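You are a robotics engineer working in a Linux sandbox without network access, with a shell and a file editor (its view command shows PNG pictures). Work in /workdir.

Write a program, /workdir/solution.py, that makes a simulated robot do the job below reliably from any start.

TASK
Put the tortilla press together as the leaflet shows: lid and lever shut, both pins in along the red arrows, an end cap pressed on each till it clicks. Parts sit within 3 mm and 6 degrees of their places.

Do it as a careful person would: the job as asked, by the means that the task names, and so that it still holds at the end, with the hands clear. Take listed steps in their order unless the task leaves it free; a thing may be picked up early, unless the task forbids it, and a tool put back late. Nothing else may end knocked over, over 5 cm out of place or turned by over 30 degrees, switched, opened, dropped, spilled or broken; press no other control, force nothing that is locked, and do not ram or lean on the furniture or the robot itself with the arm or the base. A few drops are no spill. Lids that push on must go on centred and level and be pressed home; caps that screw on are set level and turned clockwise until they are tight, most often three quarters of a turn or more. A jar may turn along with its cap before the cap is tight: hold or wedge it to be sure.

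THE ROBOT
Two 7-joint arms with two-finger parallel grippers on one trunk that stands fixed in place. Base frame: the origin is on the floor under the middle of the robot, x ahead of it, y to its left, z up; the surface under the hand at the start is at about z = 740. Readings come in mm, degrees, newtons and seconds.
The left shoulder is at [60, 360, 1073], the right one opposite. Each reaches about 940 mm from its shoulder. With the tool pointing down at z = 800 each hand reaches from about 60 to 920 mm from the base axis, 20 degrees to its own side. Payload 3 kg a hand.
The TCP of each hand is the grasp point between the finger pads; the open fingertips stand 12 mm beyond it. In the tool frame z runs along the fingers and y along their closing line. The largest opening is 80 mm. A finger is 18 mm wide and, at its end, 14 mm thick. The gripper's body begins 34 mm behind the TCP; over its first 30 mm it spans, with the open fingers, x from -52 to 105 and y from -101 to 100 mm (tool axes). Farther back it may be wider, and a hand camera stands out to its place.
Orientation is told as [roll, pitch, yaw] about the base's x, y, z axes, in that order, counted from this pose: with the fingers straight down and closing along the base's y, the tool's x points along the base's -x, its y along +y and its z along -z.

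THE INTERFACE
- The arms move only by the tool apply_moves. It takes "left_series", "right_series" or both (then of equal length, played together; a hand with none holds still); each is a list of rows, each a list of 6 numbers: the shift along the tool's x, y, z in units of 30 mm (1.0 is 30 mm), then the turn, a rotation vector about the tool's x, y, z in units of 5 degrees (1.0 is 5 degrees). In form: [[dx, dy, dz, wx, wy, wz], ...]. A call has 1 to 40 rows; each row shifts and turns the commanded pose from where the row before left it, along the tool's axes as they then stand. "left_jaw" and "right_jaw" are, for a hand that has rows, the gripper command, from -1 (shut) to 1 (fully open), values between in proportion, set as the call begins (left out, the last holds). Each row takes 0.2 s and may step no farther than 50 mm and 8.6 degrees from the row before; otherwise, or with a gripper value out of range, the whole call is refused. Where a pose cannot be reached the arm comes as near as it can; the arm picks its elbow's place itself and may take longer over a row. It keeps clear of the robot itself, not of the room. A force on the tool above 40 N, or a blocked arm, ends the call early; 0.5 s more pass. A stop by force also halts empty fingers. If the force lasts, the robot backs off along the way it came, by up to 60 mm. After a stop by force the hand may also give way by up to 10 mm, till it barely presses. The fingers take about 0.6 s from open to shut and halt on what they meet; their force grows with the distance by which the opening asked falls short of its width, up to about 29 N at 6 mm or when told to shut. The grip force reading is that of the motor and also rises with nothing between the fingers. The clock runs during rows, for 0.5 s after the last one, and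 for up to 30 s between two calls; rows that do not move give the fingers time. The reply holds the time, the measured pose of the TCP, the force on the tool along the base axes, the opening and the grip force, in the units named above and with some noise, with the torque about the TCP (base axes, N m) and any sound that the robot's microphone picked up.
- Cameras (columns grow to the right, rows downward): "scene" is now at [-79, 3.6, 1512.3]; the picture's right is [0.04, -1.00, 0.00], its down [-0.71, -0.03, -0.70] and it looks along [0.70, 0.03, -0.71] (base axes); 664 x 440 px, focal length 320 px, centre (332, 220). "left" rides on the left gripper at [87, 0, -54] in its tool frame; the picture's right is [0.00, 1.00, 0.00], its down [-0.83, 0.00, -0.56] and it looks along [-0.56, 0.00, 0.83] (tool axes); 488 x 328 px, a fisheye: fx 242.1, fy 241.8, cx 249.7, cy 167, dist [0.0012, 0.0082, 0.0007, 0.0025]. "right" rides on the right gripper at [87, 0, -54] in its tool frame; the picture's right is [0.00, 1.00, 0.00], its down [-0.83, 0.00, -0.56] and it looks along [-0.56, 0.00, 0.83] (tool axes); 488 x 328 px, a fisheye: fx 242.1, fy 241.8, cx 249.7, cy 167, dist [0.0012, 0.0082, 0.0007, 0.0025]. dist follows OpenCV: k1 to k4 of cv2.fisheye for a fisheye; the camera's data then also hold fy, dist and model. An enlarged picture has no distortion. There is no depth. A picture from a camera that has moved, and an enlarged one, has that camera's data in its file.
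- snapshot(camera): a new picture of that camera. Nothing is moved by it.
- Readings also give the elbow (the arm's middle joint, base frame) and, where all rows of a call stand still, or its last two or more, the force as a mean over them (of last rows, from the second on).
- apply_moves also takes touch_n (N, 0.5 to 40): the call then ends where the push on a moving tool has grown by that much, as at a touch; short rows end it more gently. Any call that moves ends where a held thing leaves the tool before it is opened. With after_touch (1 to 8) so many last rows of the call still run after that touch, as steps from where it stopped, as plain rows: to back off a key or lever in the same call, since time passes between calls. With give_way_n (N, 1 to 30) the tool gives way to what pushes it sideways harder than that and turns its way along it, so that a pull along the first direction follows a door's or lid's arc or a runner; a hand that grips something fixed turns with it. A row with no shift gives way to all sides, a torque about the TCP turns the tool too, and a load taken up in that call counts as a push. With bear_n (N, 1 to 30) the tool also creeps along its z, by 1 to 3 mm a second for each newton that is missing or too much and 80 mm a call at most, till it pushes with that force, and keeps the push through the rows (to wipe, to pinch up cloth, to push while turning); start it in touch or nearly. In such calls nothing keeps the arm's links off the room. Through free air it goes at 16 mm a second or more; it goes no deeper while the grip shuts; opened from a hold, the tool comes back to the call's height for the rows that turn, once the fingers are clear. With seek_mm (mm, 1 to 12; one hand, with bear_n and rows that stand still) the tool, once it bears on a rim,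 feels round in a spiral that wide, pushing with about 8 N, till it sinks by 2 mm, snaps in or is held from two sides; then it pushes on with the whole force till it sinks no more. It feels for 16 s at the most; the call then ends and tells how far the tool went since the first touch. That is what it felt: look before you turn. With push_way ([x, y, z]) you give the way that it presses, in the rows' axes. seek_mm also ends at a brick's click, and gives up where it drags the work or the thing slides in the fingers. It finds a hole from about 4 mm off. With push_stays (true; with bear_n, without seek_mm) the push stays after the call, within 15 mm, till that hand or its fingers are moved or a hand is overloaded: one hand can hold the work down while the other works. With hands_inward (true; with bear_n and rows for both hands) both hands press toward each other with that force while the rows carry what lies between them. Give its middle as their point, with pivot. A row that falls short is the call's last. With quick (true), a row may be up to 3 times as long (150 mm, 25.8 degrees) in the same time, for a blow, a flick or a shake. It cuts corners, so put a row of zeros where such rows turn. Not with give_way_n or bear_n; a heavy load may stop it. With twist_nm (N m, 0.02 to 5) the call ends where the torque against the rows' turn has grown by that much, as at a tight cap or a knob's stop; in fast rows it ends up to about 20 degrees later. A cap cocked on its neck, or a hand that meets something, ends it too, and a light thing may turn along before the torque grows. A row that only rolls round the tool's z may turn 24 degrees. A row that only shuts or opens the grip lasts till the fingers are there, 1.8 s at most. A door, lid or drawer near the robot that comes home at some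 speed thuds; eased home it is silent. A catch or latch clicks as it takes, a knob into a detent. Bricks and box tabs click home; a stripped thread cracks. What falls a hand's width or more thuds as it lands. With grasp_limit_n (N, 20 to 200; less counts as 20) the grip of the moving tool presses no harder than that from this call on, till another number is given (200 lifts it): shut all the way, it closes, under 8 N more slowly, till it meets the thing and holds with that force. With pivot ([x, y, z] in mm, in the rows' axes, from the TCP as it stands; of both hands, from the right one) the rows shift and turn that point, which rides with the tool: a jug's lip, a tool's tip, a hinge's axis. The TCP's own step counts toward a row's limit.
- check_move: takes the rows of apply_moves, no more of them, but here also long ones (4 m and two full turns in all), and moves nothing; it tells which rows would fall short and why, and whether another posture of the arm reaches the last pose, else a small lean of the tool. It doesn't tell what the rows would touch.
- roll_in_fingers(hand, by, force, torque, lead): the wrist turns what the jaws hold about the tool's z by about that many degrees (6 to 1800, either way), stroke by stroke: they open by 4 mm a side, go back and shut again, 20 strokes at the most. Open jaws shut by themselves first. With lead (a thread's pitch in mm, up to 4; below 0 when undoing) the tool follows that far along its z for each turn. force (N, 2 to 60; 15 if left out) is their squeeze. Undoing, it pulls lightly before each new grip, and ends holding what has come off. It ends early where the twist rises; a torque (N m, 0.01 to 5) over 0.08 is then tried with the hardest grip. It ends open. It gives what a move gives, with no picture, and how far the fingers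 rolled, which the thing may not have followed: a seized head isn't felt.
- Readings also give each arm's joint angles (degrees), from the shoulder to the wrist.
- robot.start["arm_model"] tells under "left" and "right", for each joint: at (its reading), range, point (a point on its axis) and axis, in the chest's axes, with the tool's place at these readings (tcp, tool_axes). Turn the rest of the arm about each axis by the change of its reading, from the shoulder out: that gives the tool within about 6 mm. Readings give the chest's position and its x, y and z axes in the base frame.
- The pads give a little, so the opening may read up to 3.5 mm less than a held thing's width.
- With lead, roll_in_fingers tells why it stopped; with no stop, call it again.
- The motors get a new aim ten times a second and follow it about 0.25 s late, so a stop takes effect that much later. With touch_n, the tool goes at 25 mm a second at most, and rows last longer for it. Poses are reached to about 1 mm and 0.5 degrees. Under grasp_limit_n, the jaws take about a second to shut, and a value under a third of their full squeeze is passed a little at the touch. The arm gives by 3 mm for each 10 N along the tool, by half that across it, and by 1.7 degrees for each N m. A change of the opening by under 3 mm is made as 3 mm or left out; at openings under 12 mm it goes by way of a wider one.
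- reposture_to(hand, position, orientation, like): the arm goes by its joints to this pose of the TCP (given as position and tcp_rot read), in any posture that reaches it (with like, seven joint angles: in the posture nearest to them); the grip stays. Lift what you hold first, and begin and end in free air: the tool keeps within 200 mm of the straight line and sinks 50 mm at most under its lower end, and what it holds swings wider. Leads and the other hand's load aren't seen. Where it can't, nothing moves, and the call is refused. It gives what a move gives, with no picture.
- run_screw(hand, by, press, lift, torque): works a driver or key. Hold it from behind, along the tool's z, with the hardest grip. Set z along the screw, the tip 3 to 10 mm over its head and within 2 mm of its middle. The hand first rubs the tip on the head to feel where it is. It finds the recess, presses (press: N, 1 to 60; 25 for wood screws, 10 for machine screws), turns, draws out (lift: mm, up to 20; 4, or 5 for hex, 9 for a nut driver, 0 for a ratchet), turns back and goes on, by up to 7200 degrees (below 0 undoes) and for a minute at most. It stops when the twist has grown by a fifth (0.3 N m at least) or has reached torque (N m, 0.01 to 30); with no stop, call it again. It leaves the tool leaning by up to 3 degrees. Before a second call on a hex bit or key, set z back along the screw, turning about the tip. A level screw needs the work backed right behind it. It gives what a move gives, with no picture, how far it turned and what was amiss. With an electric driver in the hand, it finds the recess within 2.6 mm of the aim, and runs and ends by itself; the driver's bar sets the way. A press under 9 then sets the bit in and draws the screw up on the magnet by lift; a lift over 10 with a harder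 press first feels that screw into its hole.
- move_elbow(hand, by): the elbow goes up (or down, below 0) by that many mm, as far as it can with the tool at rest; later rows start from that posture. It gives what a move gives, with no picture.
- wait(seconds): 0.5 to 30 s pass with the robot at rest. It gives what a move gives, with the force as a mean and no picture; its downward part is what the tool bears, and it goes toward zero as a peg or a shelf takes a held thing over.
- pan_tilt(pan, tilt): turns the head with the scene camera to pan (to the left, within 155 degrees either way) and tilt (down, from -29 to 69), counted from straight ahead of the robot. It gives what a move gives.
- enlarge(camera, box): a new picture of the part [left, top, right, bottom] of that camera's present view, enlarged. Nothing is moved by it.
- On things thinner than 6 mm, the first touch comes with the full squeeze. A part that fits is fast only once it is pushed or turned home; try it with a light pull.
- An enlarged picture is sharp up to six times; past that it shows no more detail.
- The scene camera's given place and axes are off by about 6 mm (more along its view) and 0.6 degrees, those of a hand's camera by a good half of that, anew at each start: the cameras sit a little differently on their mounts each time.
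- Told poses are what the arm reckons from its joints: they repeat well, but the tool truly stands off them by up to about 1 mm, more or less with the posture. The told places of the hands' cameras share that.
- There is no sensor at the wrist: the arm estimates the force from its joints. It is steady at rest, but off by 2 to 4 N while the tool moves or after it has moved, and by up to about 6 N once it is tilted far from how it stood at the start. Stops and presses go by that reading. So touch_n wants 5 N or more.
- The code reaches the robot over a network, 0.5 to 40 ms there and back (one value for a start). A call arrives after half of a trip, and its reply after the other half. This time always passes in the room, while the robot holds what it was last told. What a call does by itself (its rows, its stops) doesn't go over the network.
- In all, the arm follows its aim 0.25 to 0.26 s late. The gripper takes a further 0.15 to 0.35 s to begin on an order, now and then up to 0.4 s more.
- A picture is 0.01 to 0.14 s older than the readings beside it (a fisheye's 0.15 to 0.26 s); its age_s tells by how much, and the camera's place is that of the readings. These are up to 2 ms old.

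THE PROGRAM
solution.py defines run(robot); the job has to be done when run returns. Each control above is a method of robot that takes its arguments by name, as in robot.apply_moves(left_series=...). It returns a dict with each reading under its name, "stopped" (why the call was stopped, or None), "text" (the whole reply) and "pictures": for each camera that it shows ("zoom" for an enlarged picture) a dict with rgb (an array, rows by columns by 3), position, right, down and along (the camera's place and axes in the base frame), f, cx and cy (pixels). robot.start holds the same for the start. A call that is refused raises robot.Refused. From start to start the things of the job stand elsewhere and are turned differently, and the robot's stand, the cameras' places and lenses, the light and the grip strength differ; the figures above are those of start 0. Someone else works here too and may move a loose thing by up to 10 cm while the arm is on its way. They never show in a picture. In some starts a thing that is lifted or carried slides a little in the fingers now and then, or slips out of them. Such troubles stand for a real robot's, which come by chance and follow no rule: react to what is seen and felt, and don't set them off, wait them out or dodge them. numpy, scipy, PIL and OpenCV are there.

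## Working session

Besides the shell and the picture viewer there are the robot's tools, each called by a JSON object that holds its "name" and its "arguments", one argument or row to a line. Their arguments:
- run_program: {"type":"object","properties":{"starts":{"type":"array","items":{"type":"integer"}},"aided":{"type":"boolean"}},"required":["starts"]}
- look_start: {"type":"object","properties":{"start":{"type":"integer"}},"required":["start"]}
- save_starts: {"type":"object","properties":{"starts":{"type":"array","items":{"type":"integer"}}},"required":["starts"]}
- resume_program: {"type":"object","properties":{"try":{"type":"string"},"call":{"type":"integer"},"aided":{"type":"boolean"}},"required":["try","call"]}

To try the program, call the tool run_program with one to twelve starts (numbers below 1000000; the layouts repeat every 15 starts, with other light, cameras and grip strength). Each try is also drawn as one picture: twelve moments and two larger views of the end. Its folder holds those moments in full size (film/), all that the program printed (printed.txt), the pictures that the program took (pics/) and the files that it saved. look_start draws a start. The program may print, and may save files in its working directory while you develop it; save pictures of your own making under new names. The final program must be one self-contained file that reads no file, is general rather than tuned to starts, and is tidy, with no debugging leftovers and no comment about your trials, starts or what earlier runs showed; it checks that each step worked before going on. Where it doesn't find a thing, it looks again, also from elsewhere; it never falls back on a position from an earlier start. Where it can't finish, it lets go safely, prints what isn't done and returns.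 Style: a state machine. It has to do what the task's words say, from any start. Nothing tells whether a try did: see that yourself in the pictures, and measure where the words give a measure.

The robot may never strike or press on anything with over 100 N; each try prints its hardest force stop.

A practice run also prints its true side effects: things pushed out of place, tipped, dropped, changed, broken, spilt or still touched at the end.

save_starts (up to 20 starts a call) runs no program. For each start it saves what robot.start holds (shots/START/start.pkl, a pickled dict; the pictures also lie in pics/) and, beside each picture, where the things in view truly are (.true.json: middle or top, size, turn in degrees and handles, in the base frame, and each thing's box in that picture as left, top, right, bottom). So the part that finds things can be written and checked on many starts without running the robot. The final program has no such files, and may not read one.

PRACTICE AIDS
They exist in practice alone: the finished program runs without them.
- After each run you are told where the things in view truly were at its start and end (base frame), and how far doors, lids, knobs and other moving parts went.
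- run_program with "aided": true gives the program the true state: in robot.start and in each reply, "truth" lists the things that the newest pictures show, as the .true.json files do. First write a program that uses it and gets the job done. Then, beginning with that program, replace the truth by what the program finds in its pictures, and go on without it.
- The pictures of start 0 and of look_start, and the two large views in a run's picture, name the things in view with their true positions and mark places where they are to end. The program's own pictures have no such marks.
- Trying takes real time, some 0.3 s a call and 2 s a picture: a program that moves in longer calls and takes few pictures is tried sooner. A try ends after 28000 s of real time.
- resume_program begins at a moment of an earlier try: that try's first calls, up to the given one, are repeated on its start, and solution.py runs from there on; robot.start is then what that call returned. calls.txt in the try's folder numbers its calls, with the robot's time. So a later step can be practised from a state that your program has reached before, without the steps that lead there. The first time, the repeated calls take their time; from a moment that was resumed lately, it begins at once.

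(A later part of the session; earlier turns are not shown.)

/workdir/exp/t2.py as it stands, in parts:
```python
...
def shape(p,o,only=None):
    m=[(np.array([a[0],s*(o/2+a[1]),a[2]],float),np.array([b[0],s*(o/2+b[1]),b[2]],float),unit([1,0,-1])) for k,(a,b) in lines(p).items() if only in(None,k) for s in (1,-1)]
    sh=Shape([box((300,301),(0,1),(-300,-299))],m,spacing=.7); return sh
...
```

```bash
cd /workdir && ls runs/050_start227/pics | grep png | tr '\n' ' ' | cut -c1-3000; echo; awk '{printf "%s:%s:%s ", $1,$2,substr($4,1,4)}' runs/050_start227/calls.txt | grep -o "[0-9]*:[0-9.]*:\(enla\|snap\)" | tr '\n' ' '; cat tools/views.py | head -30
```

```text
000_left.png 000_right.png 000_scene.png 006_scene.png 007_zoom.png 008_zoom.png 009_zoom.png 010_zoom.png 011_zoom.png 012_zoom.png 016_zoom.png 019_zoom.png 023_zoom.png 026_zoom.png 030_zoom.png 032_zoom.png 039_zoom.png 042_zoom.png 046_zoom.png 049_zoom.png 053_zoom.png 055_zoom.png 059_scene.png 060_zoom.png 061_zoom.png 062_zoom.png 063_zoom.png 064_zoom.png 065_zoom.png 069_zoom.png 073_zoom.png 082_zoom.png 107_zoom.png 109_zoom.png 112_zoom.png 116_zoom.png 121_zoom.png 129_zoom.png 148_zoom.png 156_zoom.png 169_zoom.png 172_zoom.png 178_zoom.png 181_zoom.png 186_zoom.png 193_zoom.png 210_zoom.png 217_zoom.png 224_zoom.png 230_zoom.png 237_zoom.png 243_zoom.png 250_zoom.png 254_scene.png 255_zoom.png 256_zoom.png 257_zoom.png 258_zoom.png 259_zoom.png 260_zoom.png 263_zoom.png 268_zoom.png 275_zoom.png 281_zoom.png 288_zoom.png 294_zoom.png 302_zoom.png 305_zoom.png 312_zoom.png 325_zoom.png 328_zoom.png 333_zoom.png 337_zoom.png 344_zoom.png 360_zoom.png 364_zoom.png 378_zoom.png 384_zoom.png 410_zoom.png 413_zoom.png 417_zoom.png 420_zoom.png 423_zoom.png 428_zoom.png 435_zoom.png 452_zoom.png 459_zoom.png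 471_zoom.png 474_zoom.png 477_zoom.png 480_zoom.png 484_zoom.png 492_zoom.png 507_zoom.png 514_zoom.png 521_zoom.png 528_zoom.png 531_zoom.png 538_zoom.png 551_zoom.png 554_zoom.png 559_zoom.png 562_zoom.png 566_zoom.png 574_zoom.png 589_zoom.png 593_zoom.png 607_zoom.png 628_zoom.png 632_zoom.png 635_zoom.png 638_zoom.png 

5:8.2:snap 6:8.3:enla 7:8.3:enla 8:8.3:enla 9:8.4:enla 10:8.4:enla 11:8.4:enla 14:17.4:enla 17:20.5:enla 20:24.1:enla 23:27.8:enla 26:31.4:enla 28:32.5:enla 33:43.1:enla 36:46.2:enla 39:49.2:enla 42:52.8:enla 45:56.4:enla 47:57.4:enla 50:63.9:snap 51:63.9:enla 52:63.9:enla 53:64.0:enla 54:64.0:enla 55:64.0:enla 56:64.1:enla 59:73.4:enla 62:82.6:enla 69:92.4:enla 89:131.4:enla 91:132.7:enla 94:136.8:enla 97:142.1:enla 101:149.7:enla 108:159.6:enla 124:190.1:enla 131:200.5:enla 142:223.1:enla 145:227.3:enla 150:237.8:enla 153:241.4:enla 157:250.5:enla 164:260.4:enla 179:280.9:enla 186:290.5:enla 192:297.6:enla 198:304.9:enla 204:312.1:enla 210:319.6:enla 216:327.0:enla 220:339.9:snap 221:339.9:enla 222:340.0:enla 223:340.0:enla 224:340.1:enla 225:340.1:enla 226:340.1:enla 229:349.7:enla 233:362.0:enla 240:371.4:enla 246:379.2:enla 252:386.7:enla 258:394.0:enla 265:403.0:enla 268:406.8:enla 275:418.5:enla 287:438.6:enla 290:442.4:enla 294:452.1:enla 298:457.1:enla 305:466.9:enla 320:488.9:enla 324:496.6:enla 337:515.0:enla 343:520.8:enla 367:562.4:enla 370:566.8:enla 374:577.0:enla 377:581.9:enla 380:587.1:enla 384:595.1:enla 391:605.1:enla 407:636.4:enla 414:646.6:enla 425:663.8:enla 428:668.0:enla 431:672.6:enla 434:676.2:enla 438:684.4:enla 445:694.1:enla 460:714.8:enla 467:724.5:enla 473:731.2:enla 480:740.2:enla 483:745.0:enla 490:756.7:enla 502:775.4:enla 505:779.6:enla 510:791.4:enla 513:796.3:enla 517:801.8:enla 524:811.5:enla 539:833.2:enla 543:840.8:enla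 556:859.2:enla 577:895.3:enla 580:899.7:enla 583:904.6:enla 586:908.8:enla import cv2,sys,numpy as np,glob
a=sys.argv[1].split('_'); d=glob.glob('/workdir/runs/%03d_start%s'%(int(a[0]),a[1] if a[1:] else '*'))[0]; cols=int(sys.argv[2]); sc=float(sys.argv[3])
ims=[]
for n in sys.argv[4:]:
    im=cv2.imread('%s/views/%s.jpg'%(d,n)); im=cv2.resize(im,None,fx=sc,fy=sc,interpolation=cv2.INTER_AREA); cv2.putText(im,n,(4,18),0,.6,(0,255,255),2); ims.append(im)
h=max(i.shape[0] for i in ims); w=max(i.shape[1] for i in ims)
ims=[cv2.copyMakeBorder(i,0,h-i.shape[0],0,w-i.shape[1],0) for i in ims]
while len(ims)%cols: ims.append(ims[0]*0)
cv2.imwrite('/workdir/v/a.png',np.vstack([np.hstack(ims[i:i+cols]) for i in range(0,len(ims),cols)]))
```

{"name": "run_program", "arguments": {
  "starts": [234,235,236,237,238,239,240,241,242,243,244,245]
}}

```text
start 234: the program ran to its end; ended at 862 s after 545 calls; force stops 2, the hardest at 40 N; side effects: none; picture: runs/051_start234/film.png
truly, at the start (base frame, mm): press base middle [696.0, 95.0, 776.0], turned -59.0 degrees; press lid middle [772.0, 373.0, 753.0], turned 137.0 degrees; press lever middle [874.0, -269.0, 762.0], turned 13.0 degrees; hinge pin middle [668.0, -92.0, 770.0], turned -6.0 degrees; hinge pin middle [737.0, -99.0, 770.0], turned -6.0 degrees; end cap middle [591.0, 343.0, 769.0], turned 176.0 degrees; end cap middle [587.0, 283.0, 769.0], turned 176.0 degrees; cap rest middle [590.0, 313.0, 751.0], turned -94.0 degrees; lever rest middle [809.0, -276.0, 751.0], turned -57.0 degrees; pin rest middle [702.0, -98.0, 755.0], turned -96.0 degrees
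truly, at the end (base frame, mm): press base middle [667.0, 98.0, 776.0], turned -109.0 degrees; press lid middle [681.0, 93.0, 781.0], turned -109.0 degrees; press lever middle [668.0, 98.0, 808.0], turned -109.0 degrees; hinge pin middle [760.0, 66.0, 782.0], turned -19.0 degrees; hinge pin middle [573.0, 130.0, 800.0], turned -19.0 degrees; end cap middle [584.0, 161.0, 800.0], turned 160.0 degrees; end cap middle [771.0, 97.0, 782.0], turned 161.0 degrees; cap rest middle [588.0, 313.0, 751.0], turned -93.0 degrees
Setback: the left arm was stopped: stopped in row 6 (left hand): the force on the tool passed its limit at 40 N (the readings are from after the stop); the commanded pose is now the measured one.
Setback: the base had to be moved again.
The lid lies 0.1 mm and the lever 0.2 mm off the middle.
The press is put together.

start 235: the program ran to its end; ended at 821 s after 529 calls; force stops 0; side effects: none; picture: runs/051_start235/film.png
truly, at the start (base frame, mm): press base middle [727.0, 59.0, 776.0], turned 88.0 degrees; press lid middle [811.0, 302.0, 753.0], turned -87.0 degrees; press lever middle [712.0, -249.0, 762.0], turned -82.0 degrees; hinge pin middle [654.0, -121.0, 770.0], turned 9.0 degrees; hinge pin middle [723.0, -110.0, 770.0], turned 9.0 degrees; end cap middle [650.0, 334.0, 769.0], turned 161.0 degrees; end cap middle [631.0, 277.0, 769.0], turned 161.0 degrees; pin rest middle [689.0, -118.0, 755.0], turned -81.0 degrees; lever rest middle [718.0, -280.0, 751.0], turned -64.0 degrees; cap rest middle [642.0, 305.0, 751.0], turned -109.0 degrees
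truly, at the end (base frame, mm): press base middle [666.0, 78.0, 776.0], turned -110.0 degrees; press lid middle [681.0, 72.0, 781.0], turned -110.0 degrees; press lever middle [668.0, 78.0, 808.0], turned -110.0 degrees; hinge pin middle [573.0, 112.0, 800.0], turned 160.0 degrees; hinge pin middle [760.0, 45.0, 782.0], turned -20.0 degrees; end cap middle [584.0, 143.0, 800.0], turned 160.0 degrees; end cap middle [771.0, 76.0, 782.0], turned -20.0 degrees; cap rest middle [641.0, 305.0, 751.0], turned -109.0 degrees
Setback: the lid is not where it was seen.
The lid lies 0.1 mm and the lever 0.9 mm off the middle.
The press is put together.

start 236: the program ran to its end; ended at 799 s after 516 calls; force stops 0; side effects: none; picture: runs/051_start236/film.png
truly, at the start (base frame, mm): press base middle [724.0, 103.0, 776.0], turned -101.0 degrees; press lid middle [791.0, 362.0, 753.0], turned 93.0 degrees; press lever middle [789.0, -313.0, 765.0], turned -13.0 degrees; hinge pin middle [712.0, -98.0, 770.0], turned -8.0 degrees; hinge pin middle [782.0, -108.0, 770.0], turned -8.0 degrees; end cap middle [589.0, 351.0, 769.0], turned -178.0 degrees; end cap middle [591.0, 291.0, 769.0], turned -178.0 degrees; cap rest middle [591.0, 321.0, 751.0], turned -88.0 degrees; pin rest middle [746.0, -105.0, 755.0], turned -98.0 degrees; lever rest middle [783.0, -266.0, 751.0], turned -64.0 degrees
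truly, at the end (base frame, mm): press base middle [648.0, 79.0, 776.0], turned -99.0 degrees; press lid middle [663.0, 78.0, 781.0], turned -99.0 degrees; press lever middle [649.0, 79.0, 808.0], turned -100.0 degrees; hinge pin middle [745.0, 63.0, 782.0], turned -9.0 degrees; hinge pin middle [550.0, 96.0, 800.0], turned -9.0 degrees; end cap middle [556.0, 129.0, 800.0], turned 170.0 degrees; end cap middle [751.0, 96.0, 782.0], turned 170.0 degrees; cap rest middle [590.0, 321.0, 751.0], turned -88.0 degrees; yellow tin middle [650.0, -780.0, 749.0], turned -84.0 degrees
The lid lies 0.2 mm and the lever 0.3 mm off the middle.
The press is put together.

start 237: the program ran to its end; ended at 927 s after 569 calls; force stops 0; side effects: none; picture: runs/051_start237/film.png
truly, at the start (base frame, mm): press base middle [699.0, 27.0, 776.0], turned 136.0 degrees; press lid middle [826.0, 324.0, 753.0], turned 122.0 degrees; press lever middle [919.0, -179.0, 756.0], turned 20.0 degrees; hinge pin middle [711.0, -190.0, 770.0], turned 1.0 degrees; hinge pin middle [781.0, -188.0, 770.0], turned 1.0 degrees; end cap middle [631.0, 292.0, 769.0], turned 176.0 degrees; end cap middle [627.0, 232.0, 769.0], turned 176.0 degrees; cap rest middle [629.0, 262.0, 751.0], turned -94.0 degrees; pin rest middle [746.0, -192.0, 755.0], turned -89.0 degrees
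truly, at the end (base frame, mm): press base middle [662.0, 73.0, 776.0], turned -113.0 degrees; press lid middle [677.0, 67.0, 781.0], turned -113.0 degrees; press lever middle [664.0, 72.0, 808.0], turned -113.0 degrees; hinge pin middle [754.0, 34.0, 782.0], turned -23.0 degrees; hinge pin middle [571.0, 111.0, 800.0], turned -23.0 degrees; end cap middle [584.0, 141.0, 800.0], turned 157.0 degrees; end cap middle [766.0, 64.0, 782.0], turned 157.0 degrees; cap rest middle [628.0, 262.0, 751.0], turned -94.0 degrees; blue salsa cup middle [369.0, 820.0, 763.0], turned 90.0 degrees
Setback: the lever had to be laid down elsewhere first.
The lid lies 0.1 mm and the lever 0.5 mm off the middle.
The press is put together.

start 238: the program ran to its end; ended at 947 s after 588 calls; force stops 1, the hardest at 40 N; side effects: none; picture: runs/051_start238/film.png
truly, at the start (base frame, mm): press base middle [756.0, 116.0, 776.0], turned 91.0 degrees; press lid middle [792.0, 332.0, 753.0], turned -120.0 degrees; press lever middle [746.0, -267.0, 762.0], turned 58.0 degrees; hinge pin middle [724.0, -33.0, 770.0], turned -25.0 degrees; hinge pin middle [787.0, -63.0, 770.0], turned -25.0 degrees; end cap middle [589.0, 347.0, 769.0], turned -161.0 degrees; end cap middle [609.0, 290.0, 769.0], turned -161.0 degrees; cap rest middle [600.0, 319.0, 751.0], turned -71.0 degrees; lever rest middle [716.0, -220.0, 751.0], turned -63.0 degrees; pin rest middle [754.0, -50.0, 755.0], turned -115.0 degrees
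truly, at the end (base frame, mm): press base middle [631.0, 133.0, 776.0], turned -120.0 degrees; press lid middle [644.0, 125.0, 781.0], turned -120.0 degrees; press lever middle [632.0, 133.0, 808.0], turned -120.0 degrees; hinge pin middle [716.0, 84.0, 782.0], turned -30.0 degrees; hinge pin middle [546.0, 184.0, 800.0], turned -30.0 degrees; end cap middle [562.0, 212.0, 800.0], turned 149.0 degrees; end cap middle [733.0, 112.0, 782.0], turned 149.0 degrees; cap rest middle [600.0, 319.0, 751.0], turned -71.0 degrees; yellow tin middle [650.0, -730.0, 749.0], turned -84.0 degrees
Setback: the base is not where it was seen.
Setback: the left arm was stopped: stopped in row 6 (left hand): the force on the tool passed its limit at 40 N (the readings are from after the stop); the commanded pose is now the measured one.
Setback: the base had to be moved again.
Setback: the lid had to be laid down elsewhere first.
The lid lies 0.5 mm and the lever 0.7 mm off the middle.
The press is put together.

start 239: the program ran to its end; ended at 774 s after 507 calls; force stops 0; side effects: none; picture: runs/051_start239/film.png
truly, at the start (base frame, mm): press base middle [777.0, 219.0, 776.0], turned -67.0 degrees; press lid middle [786.0, 520.0, 753.0], turned 163.0 degrees; press lever middle [728.0, -235.0, 762.0], turned -152.0 degrees; hinge pin middle [720.0, 37.0, 770.0], turned -2.0 degrees; hinge pin middle [789.0, 34.0, 770.0], turned -2.0 degrees; end cap middle [583.0, 310.0, 769.0], turned 165.0 degrees; end cap middle [567.0, 252.0, 769.0], turned 165.0 degrees; cap rest middle [576.0, 281.0, 751.0], turned -105.0 degrees; lever rest middle [803.0, -173.0, 751.0], turned -70.0 degrees; pin rest middle [754.0, 33.0, 755.0], turned -92.0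 degrees
truly, at the end (base frame, mm): press base middle [666.0, 150.0, 776.0], turned -89.0 degrees; press lid middle [682.0, 151.0, 781.0], turned -89.0 degrees; press lever middle [668.0, 151.0, 808.0], turned -90.0 degrees; hinge pin middle [765.0, 152.0, 782.0], turned -179.0 degrees; hinge pin middle [567.0, 150.0, 800.0], turned 1.0 degrees; end cap middle [567.0, 183.0, 800.0], turned -180.0 degrees; end cap middle [765.0, 185.0, 782.0], turned 1.0 degrees; cap rest middle [576.0, 281.0, 751.0], turned -105.0 degrees; yellow tin middle [650.0, -730.0, 749.0], turned -84.0 degrees
The lid lies 0.2 mm and the lever 0.0 mm off the middle.
The press is put together.

start 240: the program ran to its end; ended at 837 s after 544 calls; force stops 0; side effects: none; picture: runs/051_start240/film.png
truly, at the start (base frame, mm): press base middle [773.0, 83.0, 776.0], turned -74.0 degrees; press lid middle [771.0, 356.0, 753.0], turned -139.0 degrees; press lever middle [582.0, -324.0, 756.0], turned -156.0 degrees; hinge pin middle [781.0, -113.0, 770.0], turned 17.0 degrees; hinge pin middle [847.0, -92.0, 770.0], turned 17.0 degrees; end cap middle [574.0, 327.0, 769.0], turned 169.0 degrees; end cap middle [563.0, 269.0, 769.0], turned 169.0 degrees; lever rest middle [667.0, -282.0, 751.0], turned -123.0 degrees; pin rest middle [814.0, -105.0, 755.0], turned -73.0 degrees; cap rest middle [569.0, 298.0, 751.0], turned -101.0 degrees
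truly, at the end (base frame, mm): press base middle [667.0, 62.0, 776.0], turned -99.0 degrees; press lid middle [682.0, 59.0, 781.0], turned -98.0 degrees; press lever middle [668.0, 63.0, 808.0], turned -99.0 degrees; hinge pin middle [765.0, 48.0, 782.0], turned -9.0 degrees; hinge pin middle [569.0, 78.0, 800.0], turned 171.0 degrees; end cap middle [574.0, 110.0, 800.0], turned 171.0 degrees; end cap middle [770.0, 80.0, 782.0], turned 171.0 degrees; cap rest middle [569.0, 298.0, 751.0], turned -101.0 degrees; lever rest middle [664.0, -284.0, 751.0], turned -123.0 degrees
Setback: the lid had to be laid down elsewhere first.
The lid lies 0.7 mm and the lever 0.0 mm off the middle.
The press is put together.

start 241: the program ran to its end; ended at 952 s after 610 calls; force stops 0; side effects: none; picture: runs/051_start241/film.png
truly, at the start (base frame, mm): press base middle [695.0, 24.0, 776.0], turned 93.0 degrees; press lid middle [830.0, 322.0, 753.0], turned 38.0 degrees; press lever middle [839.0, -282.0, 762.0], turned 115.0 degrees; hinge pin middle [740.0, -150.0, 770.0], turned -3.0 degrees; hinge pin middle [809.0, -154.0, 770.0], turned -3.0 degrees; end cap middle [649.0, 369.0, 769.0], turned 159.0 degrees; end cap middle [627.0, 313.0, 769.0], turned 159.0 degrees; cap rest middle [639.0, 341.0, 751.0], turned -111.0 degrees; lever rest middle [743.0, -269.0, 751.0], turned -98.0 degrees; pin rest middle [774.0, -155.0, 755.0], turned -93.0 degrees
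truly, at the end (base frame, mm): press base middle [664.0, 44.0, 776.0], turned -110.0 degrees; press lid middle [679.0, 39.0, 781.0], turned -109.0 degrees; press lever middle [666.0, 45.0, 808.0], turned -110.0 degrees; hinge pin middle [758.0, 11.0, 782.0], turned -20.0 degrees; hinge pin middle [571.0, 78.0, 800.0], turned -20.0 degrees; end cap middle [582.0, 109.0, 800.0], turned 160.0 degrees; end cap middle [769.0, 42.0, 782.0], turned 160.0 degrees; cap rest middle [638.0, 341.0, 751.0], turned -112.0 degrees
Setback: the lid is not where it was seen.
Setback: the lid had to be laid down elsewhere first.
Setback: the lever had to be laid down elsewhere first.
The lid lies 0.2 mm and the lever 0.7 mm off the middle.
The press is put together.

start 242: the program ran to its end; ended at 813 s after 524 calls; force stops 0; side effects: none; picture: runs/051_start242/film.png
truly, at the start (base frame, mm): press base middle [727.0, 147.0, 776.0], turned 0.0 degrees; press lid middle [764.0, 426.0, 753.0], turned 88.0 degrees; press lever middle [678.0, -259.0, 760.0], turned 104.0 degrees; hinge pin middle [610.0, -33.0, 770.0], turned -2.0 degrees; hinge pin middle [680.0, -35.0, 770.0], turned -2.0 degrees; end cap middle [596.0, 389.0, 769.0], turned 164.0 degrees; end cap middle [579.0, 331.0, 769.0], turned 164.0 degrees; cap rest middle [588.0, 360.0, 751.0], turned -106.0 degrees; lever rest middle [663.0, -199.0, 751.0], turned -109.0 degrees; pin rest middle [644.0, -37.0, 755.0], turned -92.0 degrees
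truly, at the end (base frame, mm): press base middle [666.0, 115.0, 776.0], turned -99.0 degrees; press lid middle [681.0, 113.0, 781.0], turned -99.0 degrees; press lever middle [667.0, 115.0, 808.0], turned -100.0 degrees; hinge pin middle [568.0, 132.0, 800.0], turned -9.0 degrees; hinge pin middle [764.0, 100.0, 782.0], turned -9.0 degrees; end cap middle [574.0, 165.0, 800.0], turned 18.0 degrees; end cap middle [769.0, 132.0, 782.0], turned -9.0 degrees; cap rest middle [587.0, 360.0, 751.0], turned -106.0 degrees; yellow tin middle [650.0, -730.0, 749.0], turned -84.0 degrees
The lid lies 0.1 mm and the lever 1.0 mm off the middle.
The press is put together.

start 243: the program ran to its end; ended at 924 s after 579 calls; force stops 0; side effects: none; picture: runs/051_start243/film.png
truly, at the start (base frame, mm): press base middle [784.0, 143.0, 776.0], turned -97.0 degrees; press lid middle [809.0, 424.0, 753.0], turned 158.0 degrees; press lever middle [801.0, -329.0, 755.0], turned -37.0 degrees; hinge pin middle [720.0, -69.0, 770.0], turned 2.0 degrees; hinge pin middle [790.0, -66.0, 770.0], turned 2.0 degrees; end cap middle [570.0, 331.0, 769.0], turned 173.0 degrees; end cap middle [562.0, 272.0, 769.0], turned 173.0 degrees; cap rest middle [567.0, 301.0, 751.0], turned -97.0 degrees; pin rest middle [754.0, -70.0, 755.0], turned -88.0 degrees; lever rest middle [830.0, -312.0, 751.0], turned -113.0 degrees
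truly, at the end (base frame, mm): press base middle [629.0, 134.0, 776.0], turned -109.0 degrees; press lid middle [644.0, 128.0, 781.0], turned -109.0 degrees; press lever middle [631.0, 134.0, 808.0], turned -109.0 degrees; hinge pin middle [723.0, 102.0, 782.0], turned -19.0 degrees; hinge pin middle [536.0, 166.0, 800.0], turned -19.0 degrees; end cap middle [547.0, 198.0, 800.0], turned 161.0 degrees; end cap middle [734.0, 133.0, 782.0], turned 161.0 degrees; cap rest middle [566.0, 302.0, 751.0], turned -97.0 degrees
Setback: the lever is -0.9 mm out, 2.6 mm aside and 0.2 degrees off.
The lid lies 0.8 mm and the lever 0.2 mm off the middle.
The press is put together.

start 244: the program ran to its end; ended at 792 s after 519 calls; force stops 0; side effects: none; picture: runs/051_start244/film.png
truly, at the start (base frame, mm): press base middle [741.0, 70.0, 776.0], turned -94.0 degrees; press lid middle [734.0, 292.0, 753.0], turned -175.0 degrees; press lever middle [654.0, -312.0, 756.0], turned -117.0 degrees; hinge pin middle [701.0, -109.0, 770.0], turned -17.0 degrees; hinge pin middle [768.0, -129.0, 770.0], turned -17.0 degrees; end cap middle [569.0, 359.0, 769.0], turned -173.0 degrees; end cap middle [577.0, 299.0, 769.0], turned -173.0 degrees; cap rest middle [574.0, 329.0, 751.0], turned -82.0 degrees; lever rest middle [710.0, -238.0, 751.0], turned -87.0 degrees; pin rest middle [733.0, -121.0, 755.0], turned -107.0 degrees
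truly, at the end (base frame, mm): press base middle [664.0, 60.0, 776.0], turned -99.0 degrees; press lid middle [680.0, 58.0, 781.0], turned -98.0 degrees; press lever middle [666.0, 60.0, 808.0], turned -99.0 degrees; hinge pin middle [762.0, 45.0, 782.0], turned -9.0 degrees; hinge pin middle [567.0, 75.0, 800.0], turned -9.0 degrees; end cap middle [572.0, 108.0, 800.0], turned -8.0 degrees; end cap middle [767.0, 78.0, 782.0], turned 171.0 degrees; cap rest middle [573.0, 329.0, 751.0], turned -82.0 degrees
The lid lies 0.2 mm and the lever 0.3 mm off the middle.
The press is put together.

start 245: the program ran to its end; ended at 799 s after 495 calls; force stops 0; side effects: none; picture: runs/051_start245/film.png
truly, at the start (base frame, mm): press base middle [697.0, 47.0, 776.0], turned 86.0 degrees; press lid middle [787.0, 282.0, 753.0], turned 50.0 degrees; press lever middle [830.0, -179.0, 758.0], turned 9.0 degrees; hinge pin middle [653.0, -136.0, 770.0], turned 19.0 degrees; hinge pin middle [720.0, -114.0, 770.0], turned 19.0 degrees; end cap middle [580.0, 319.0, 769.0], turned -179.0 degrees; end cap middle [581.0, 259.0, 769.0], turned -179.0 degrees; cap rest middle [581.0, 289.0, 751.0], turned -89.0 degrees; lever rest middle [757.0, -310.0, 751.0], turned -72.0 degrees; pin rest middle [687.0, -128.0, 755.0], turned -71.0 degrees
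truly, at the end (base frame, mm): press base middle [665.0, 59.0, 776.0], turned -100.0 degrees; press lid middle [681.0, 57.0, 781.0], turned -99.0 degrees; press lever middle [667.0, 60.0, 808.0], turned -100.0 degrees; hinge pin middle [568.0, 76.0, 800.0], turned -10.0 degrees; hinge pin middle [763.0, 43.0, 782.0], turned -10.0 degrees; end cap middle [573.0, 109.0, 800.0], turned 170.0 degrees; end cap middle [769.0, 76.0, 782.0], turned -10.0 degrees; cap rest middle [581.0, 289.0, 751.0], turned -89.0 degrees
The lid lies 0.1 mm and the lever 0.6 mm off the middle.
The press is put together.
```

```bash
cd /workdir && cat > tools/pics.py <<'EOF'
import cv2,sys,numpy as np
d=sys.argv[1]; cols=int(sys.argv[2]); W=int(sys.argv[3]); out=sys.argv[4]
ims=[]
for n in sys.argv[5:]:
    im=cv2.imread('runs/%s/pics/%s_zoom.png'%(d,n)); s=W/im.shape[1]; im=cv2.resize(im,None,fx=s,fy=s,interpolation=cv2.INTER_AREA); cv2.putText(im,n,(4,18),0,.6,(0,255,255),2); ims.append(im)
h=max(i.shape[0] for i in ims); w=max(i.shape[1] for i in ims)
ims=[cv2.copyMakeBorder(i,0,h-i.shape[0],0,w-i.shape[1],0) for i in ims]
while len(ims)%cols: ims.append(ims[0]*0)
cv2.imwrite(out,np.vstack([np.hstack(ims[i:i+cols]) for i in range(0,len(ims),cols)]))
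EOF
L=$(ls runs/051_start242/pics | grep zoom.png | tail -6 | cut -c1-3); echo $L; python3 tools/pics.py 051_start242 3 620 v/a.png $L; python3 tools/pics.py 050_start227 3 560 v/b.png 210 217 224 230 237 243 250 275 281
```

```text
535 541 563 566 569 572
```

View /workdir/v/a.png

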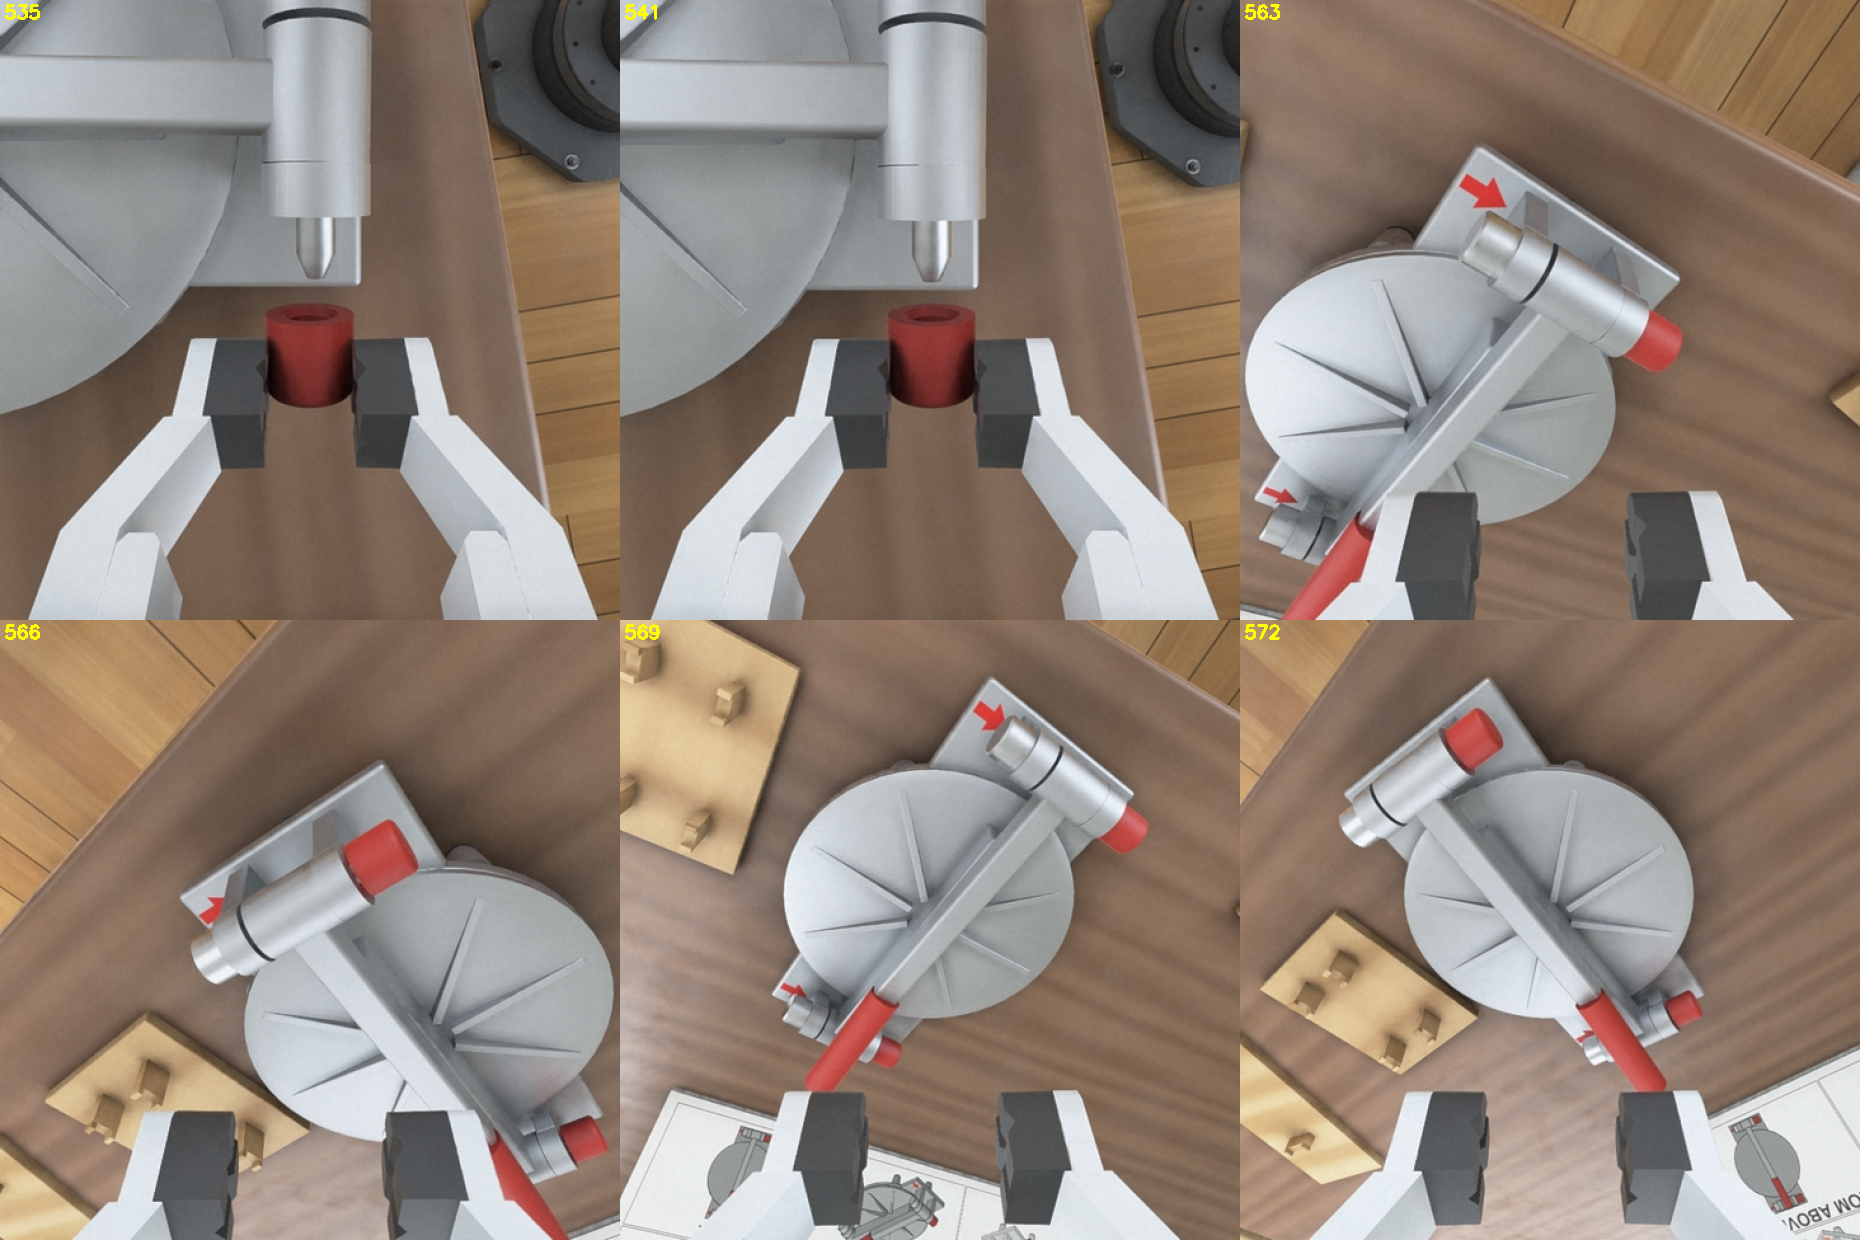

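View /workdir/v/b.png

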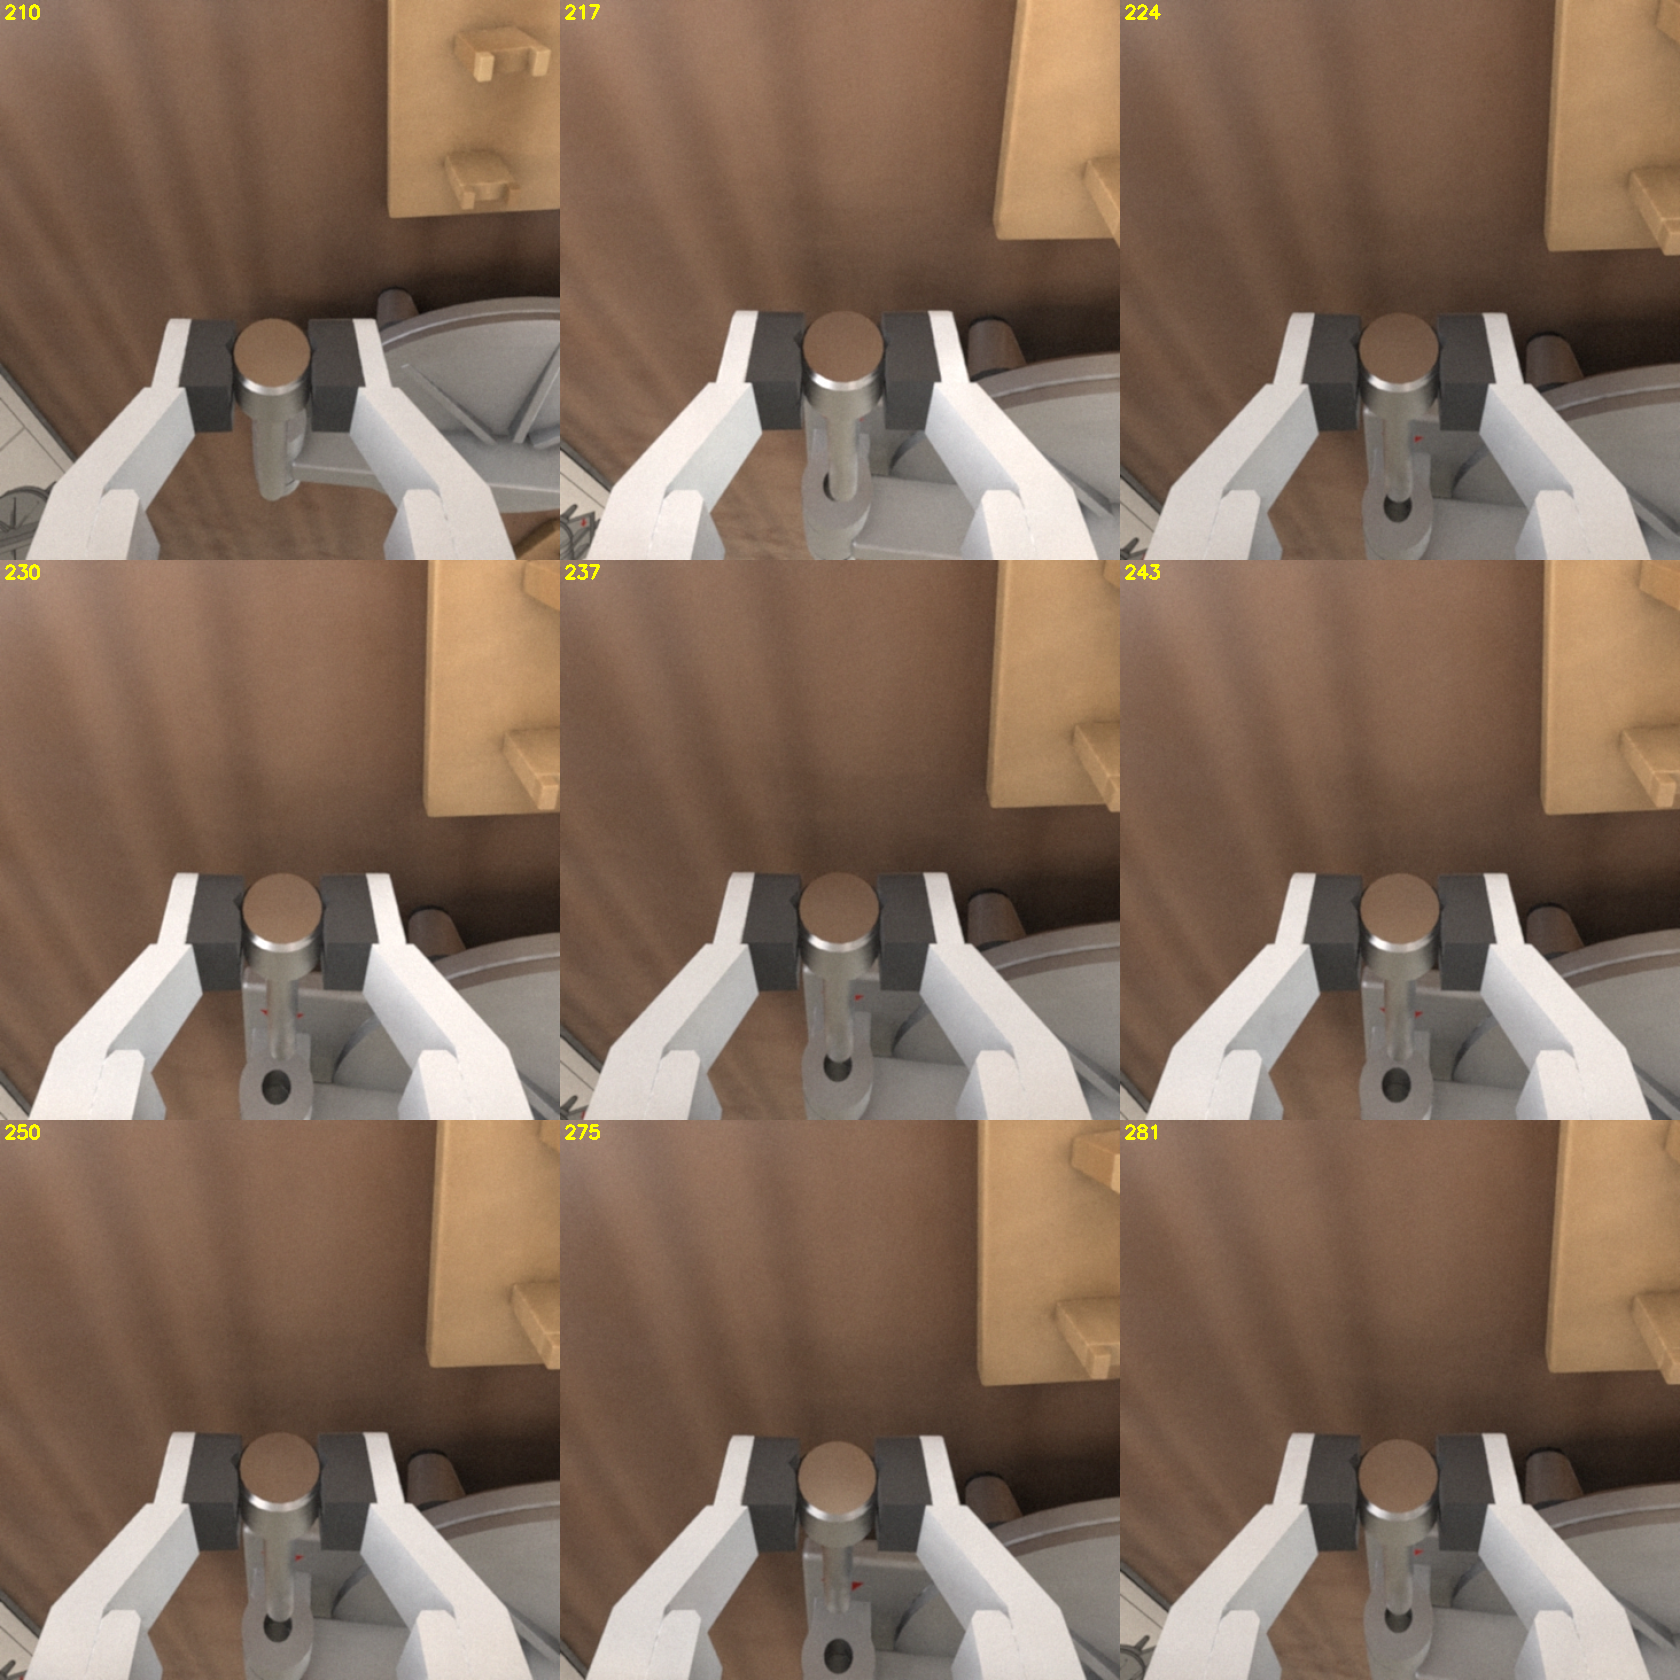

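```bash
cd /workdir && grep -n "def " src/70_skills.py src/50_arm.py && sed -n '/def slide/,/def see_ears/p' src/70_skills.py
```

```text
src/70_skills.py:14:def around(way):
src/70_skills.py:22:    def __init__(self, robot):
src/70_skills.py:31:    def arm_near(self, point):
src/70_skills.py:34:    def make_way(self, arm):
src/70_skills.py:37:    def lost(self, thing):
src/70_skills.py:41:    def sight(self, arm, point, distance, radius, ways=None, leans=(0, -15, -30)):
src/70_skills.py:49:    def locate(self, arm, thing, ways=None, leans=(0, -15, -30)):
src/70_skills.py:66:    def locate_cap(self, arm, cap):
src/70_skills.py:84:    def refit(self, thing):
src/70_skills.py:96:    def apparent_base(self, view, reach):
src/70_skills.py:104:    def calibrate_camera(self, arm):
src/70_skills.py:139:    def correct_scene_camera(self, view):
src/70_skills.py:147:    def take(self, picking):
src/70_skills.py:161:    def approach(self, picking, back):
src/70_skills.py:168:    def grip(self, arm, thing, place, grip):
src/70_skills.py:174:    def comes_up(self, arm, height):
src/70_skills.py:182:    def lift(self, arm):
src/70_skills.py:187:    def let_go(self, arm, opening=None):
src/70_skills.py:192:    def back_off(self, arm):
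src/70_skills.py:196:    def get_clear(self, arm):
src/70_skills.py:214:    def lay(self, arm, pose):
src/70_skills.py:222:    def slide(self, picking, track):
src/70_skills.py:234:    def see_load(self, arm, view):
src/70_skills.py:257:    def see_ears(self, arm, view, hole):
src/70_skills.py:268:    def look_at_work(self, arm, step):
src/70_skills.py:280:    def line_up(self, arm, step, where):
src/70_skills.py:296:    def bring(self, seating, step):
src/70_skills.py:302:    def short_of(self, arm, step):
src/70_skills.py:306:    def view_press(self, step):
src/70_skills.py:314:    def fit_press(self, views, more=(), left_out=()):
src/70_skills.py:328:    def find_seated(self, step, part, views):
src/70_skills.py:346:    def set_fingertips(self, index, grip, out, others, beyond=0):
src/70_skills.py:354:        def tool(by):
src/70_skills.py:366:    def withdraw(self, arm, step):
src/70_skills.py:370:    def press_together(self, most):
src/70_skills.py:376:        def shift(by, step):
src/70_skills.py:380:        def force():
src/50_arm.py:15:def rows_through(poses):
src/50_arm.py:19:def room(tool, opening, bodies, limit=30.0):
src/50_arm.py:31:    def __init__(self, thing, place, grip):
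src/50_arm.py:39:    def __init__(self, rig, side):
src/50_arm.py:50:    def read(self, reply):
src/50_arm.py:58:    def pose(self):
src/50_arm.py:62:    def hand(self):
src/50_arm.py:66:    def other(self):
src/50_arm.py:69:    def lean_and_twist(self, tool):
src/50_arm.py:76:    def spans(self, tool, margin):
src/50_arm.py:81:    def reaches(self, tool, margin=10.0):
src/50_arm.py:87:    def line(self, start, goal, step):
src/50_arm.py:95:    def play(self, rows, **options):
src/50_arm.py:108:    def follow(self, poses, **options):
src/50_arm.py:115:    def move(self, goal, step=15, **options):
src/50_arm.py:118:    def feel(self, goal, force=8):
src/50_arm.py:122:    def settle(self, goal):
src/50_arm.py:129:    def shift_rows(self, by, step):
src/50_arm.py:134:    def shift(self, by, step=10, **options):
src/50_arm.py:137:    def jaws(self, opening):
src/50_arm.py:141:    def free(self, tool, bodies, limit):
src/50_arm.py:149:    def routes(self, goal):
src/50_arm.py:165:    def travel(self, goal):
src/50_arm.py:173:    def retire(self):
src/50_arm.py:181:    def look(self, middle, radius):
src/50_arm.py:193:    def viewpoints(self, point, distance, yaws, leans):
src/50_arm.py:206:    def __init__(self, robot, world):
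src/50_arm.py:214:    def call(self, control, **arguments):
src/50_arm.py:225:    def overview(self):
    def slide(self, picking, track):
        """Slides the base along a track, with its weight partly taken off."""
        arm, base = picking.arm, self.world.base
        self.take(picking)
        tools = [arm.pose] + [pose @ arm.load.place.inv for pose in track]
        arm.follow([tool.shifted(5 * EZ) for tool in tools])
        arm.shift(-5 * EZ, 1, touch_n=12)
        self.let_go(arm)
        self.back_off(arm)
        base.pose = on_table(base.pose)
        self.locate(arm, base)

    def see_load(self, arm, view):
        """Finds how the part lies in the hand, where it may have slid but stays midway between the fingers."""
        load = arm.load
        thing, others, pivot, last = load.thing, self.world.bodies(), load.grip.pose.p, arm.pose @ load.place
        for scale, enough in ((1, 0.58), (2, 0.42)):
            if thing.kind is CAP_KIND:
                rough = Guess(PLAIN_CAP, last, scale * np.array([0.3, 0.7, 0.7, 0.7, 0.1, 1]))
                fit([view.reds], [rough], reaches=(8 * scale, 5, 3, 2))
                starts, reaches = [rough.pose, last], (1.5, 1.2, 0.8)
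            else:
                slides = scale * np.array(list(itertools.product(both_ways(4, 8), both_ways(4), both_ways(5, 10))))
                starts = [last @ Pose([0, y, z] + pivot, rx(pitch)) @ Pose(-pivot) for y, z, pitch in slides]
                reaches = (3, 2, 1.2, 0.8)
            guesses = [self.world.rate(thing, start, [view], others, reaches, IN_HAND[thing.kind],
                                       arm.pose @ load.first_place) for start in starts]
            whole = 0.9 * guesses[0].shown + 1
            best = max(guesses, key=lambda guess: guess.score * min(1, guess.shown / whole)
                       - 0.003 * sum(guess.pose.gap(last)) - 0.1 * abs(arm.pose.inv(guess.pose.p)[1]))
            if best.score > enough:
                load.place = arm.pose.inv @ best.pose
                return
        raise Trouble(f"the {thing.name} has shifted in the hand")

    def see_ears(self, arm, view, hole):
```

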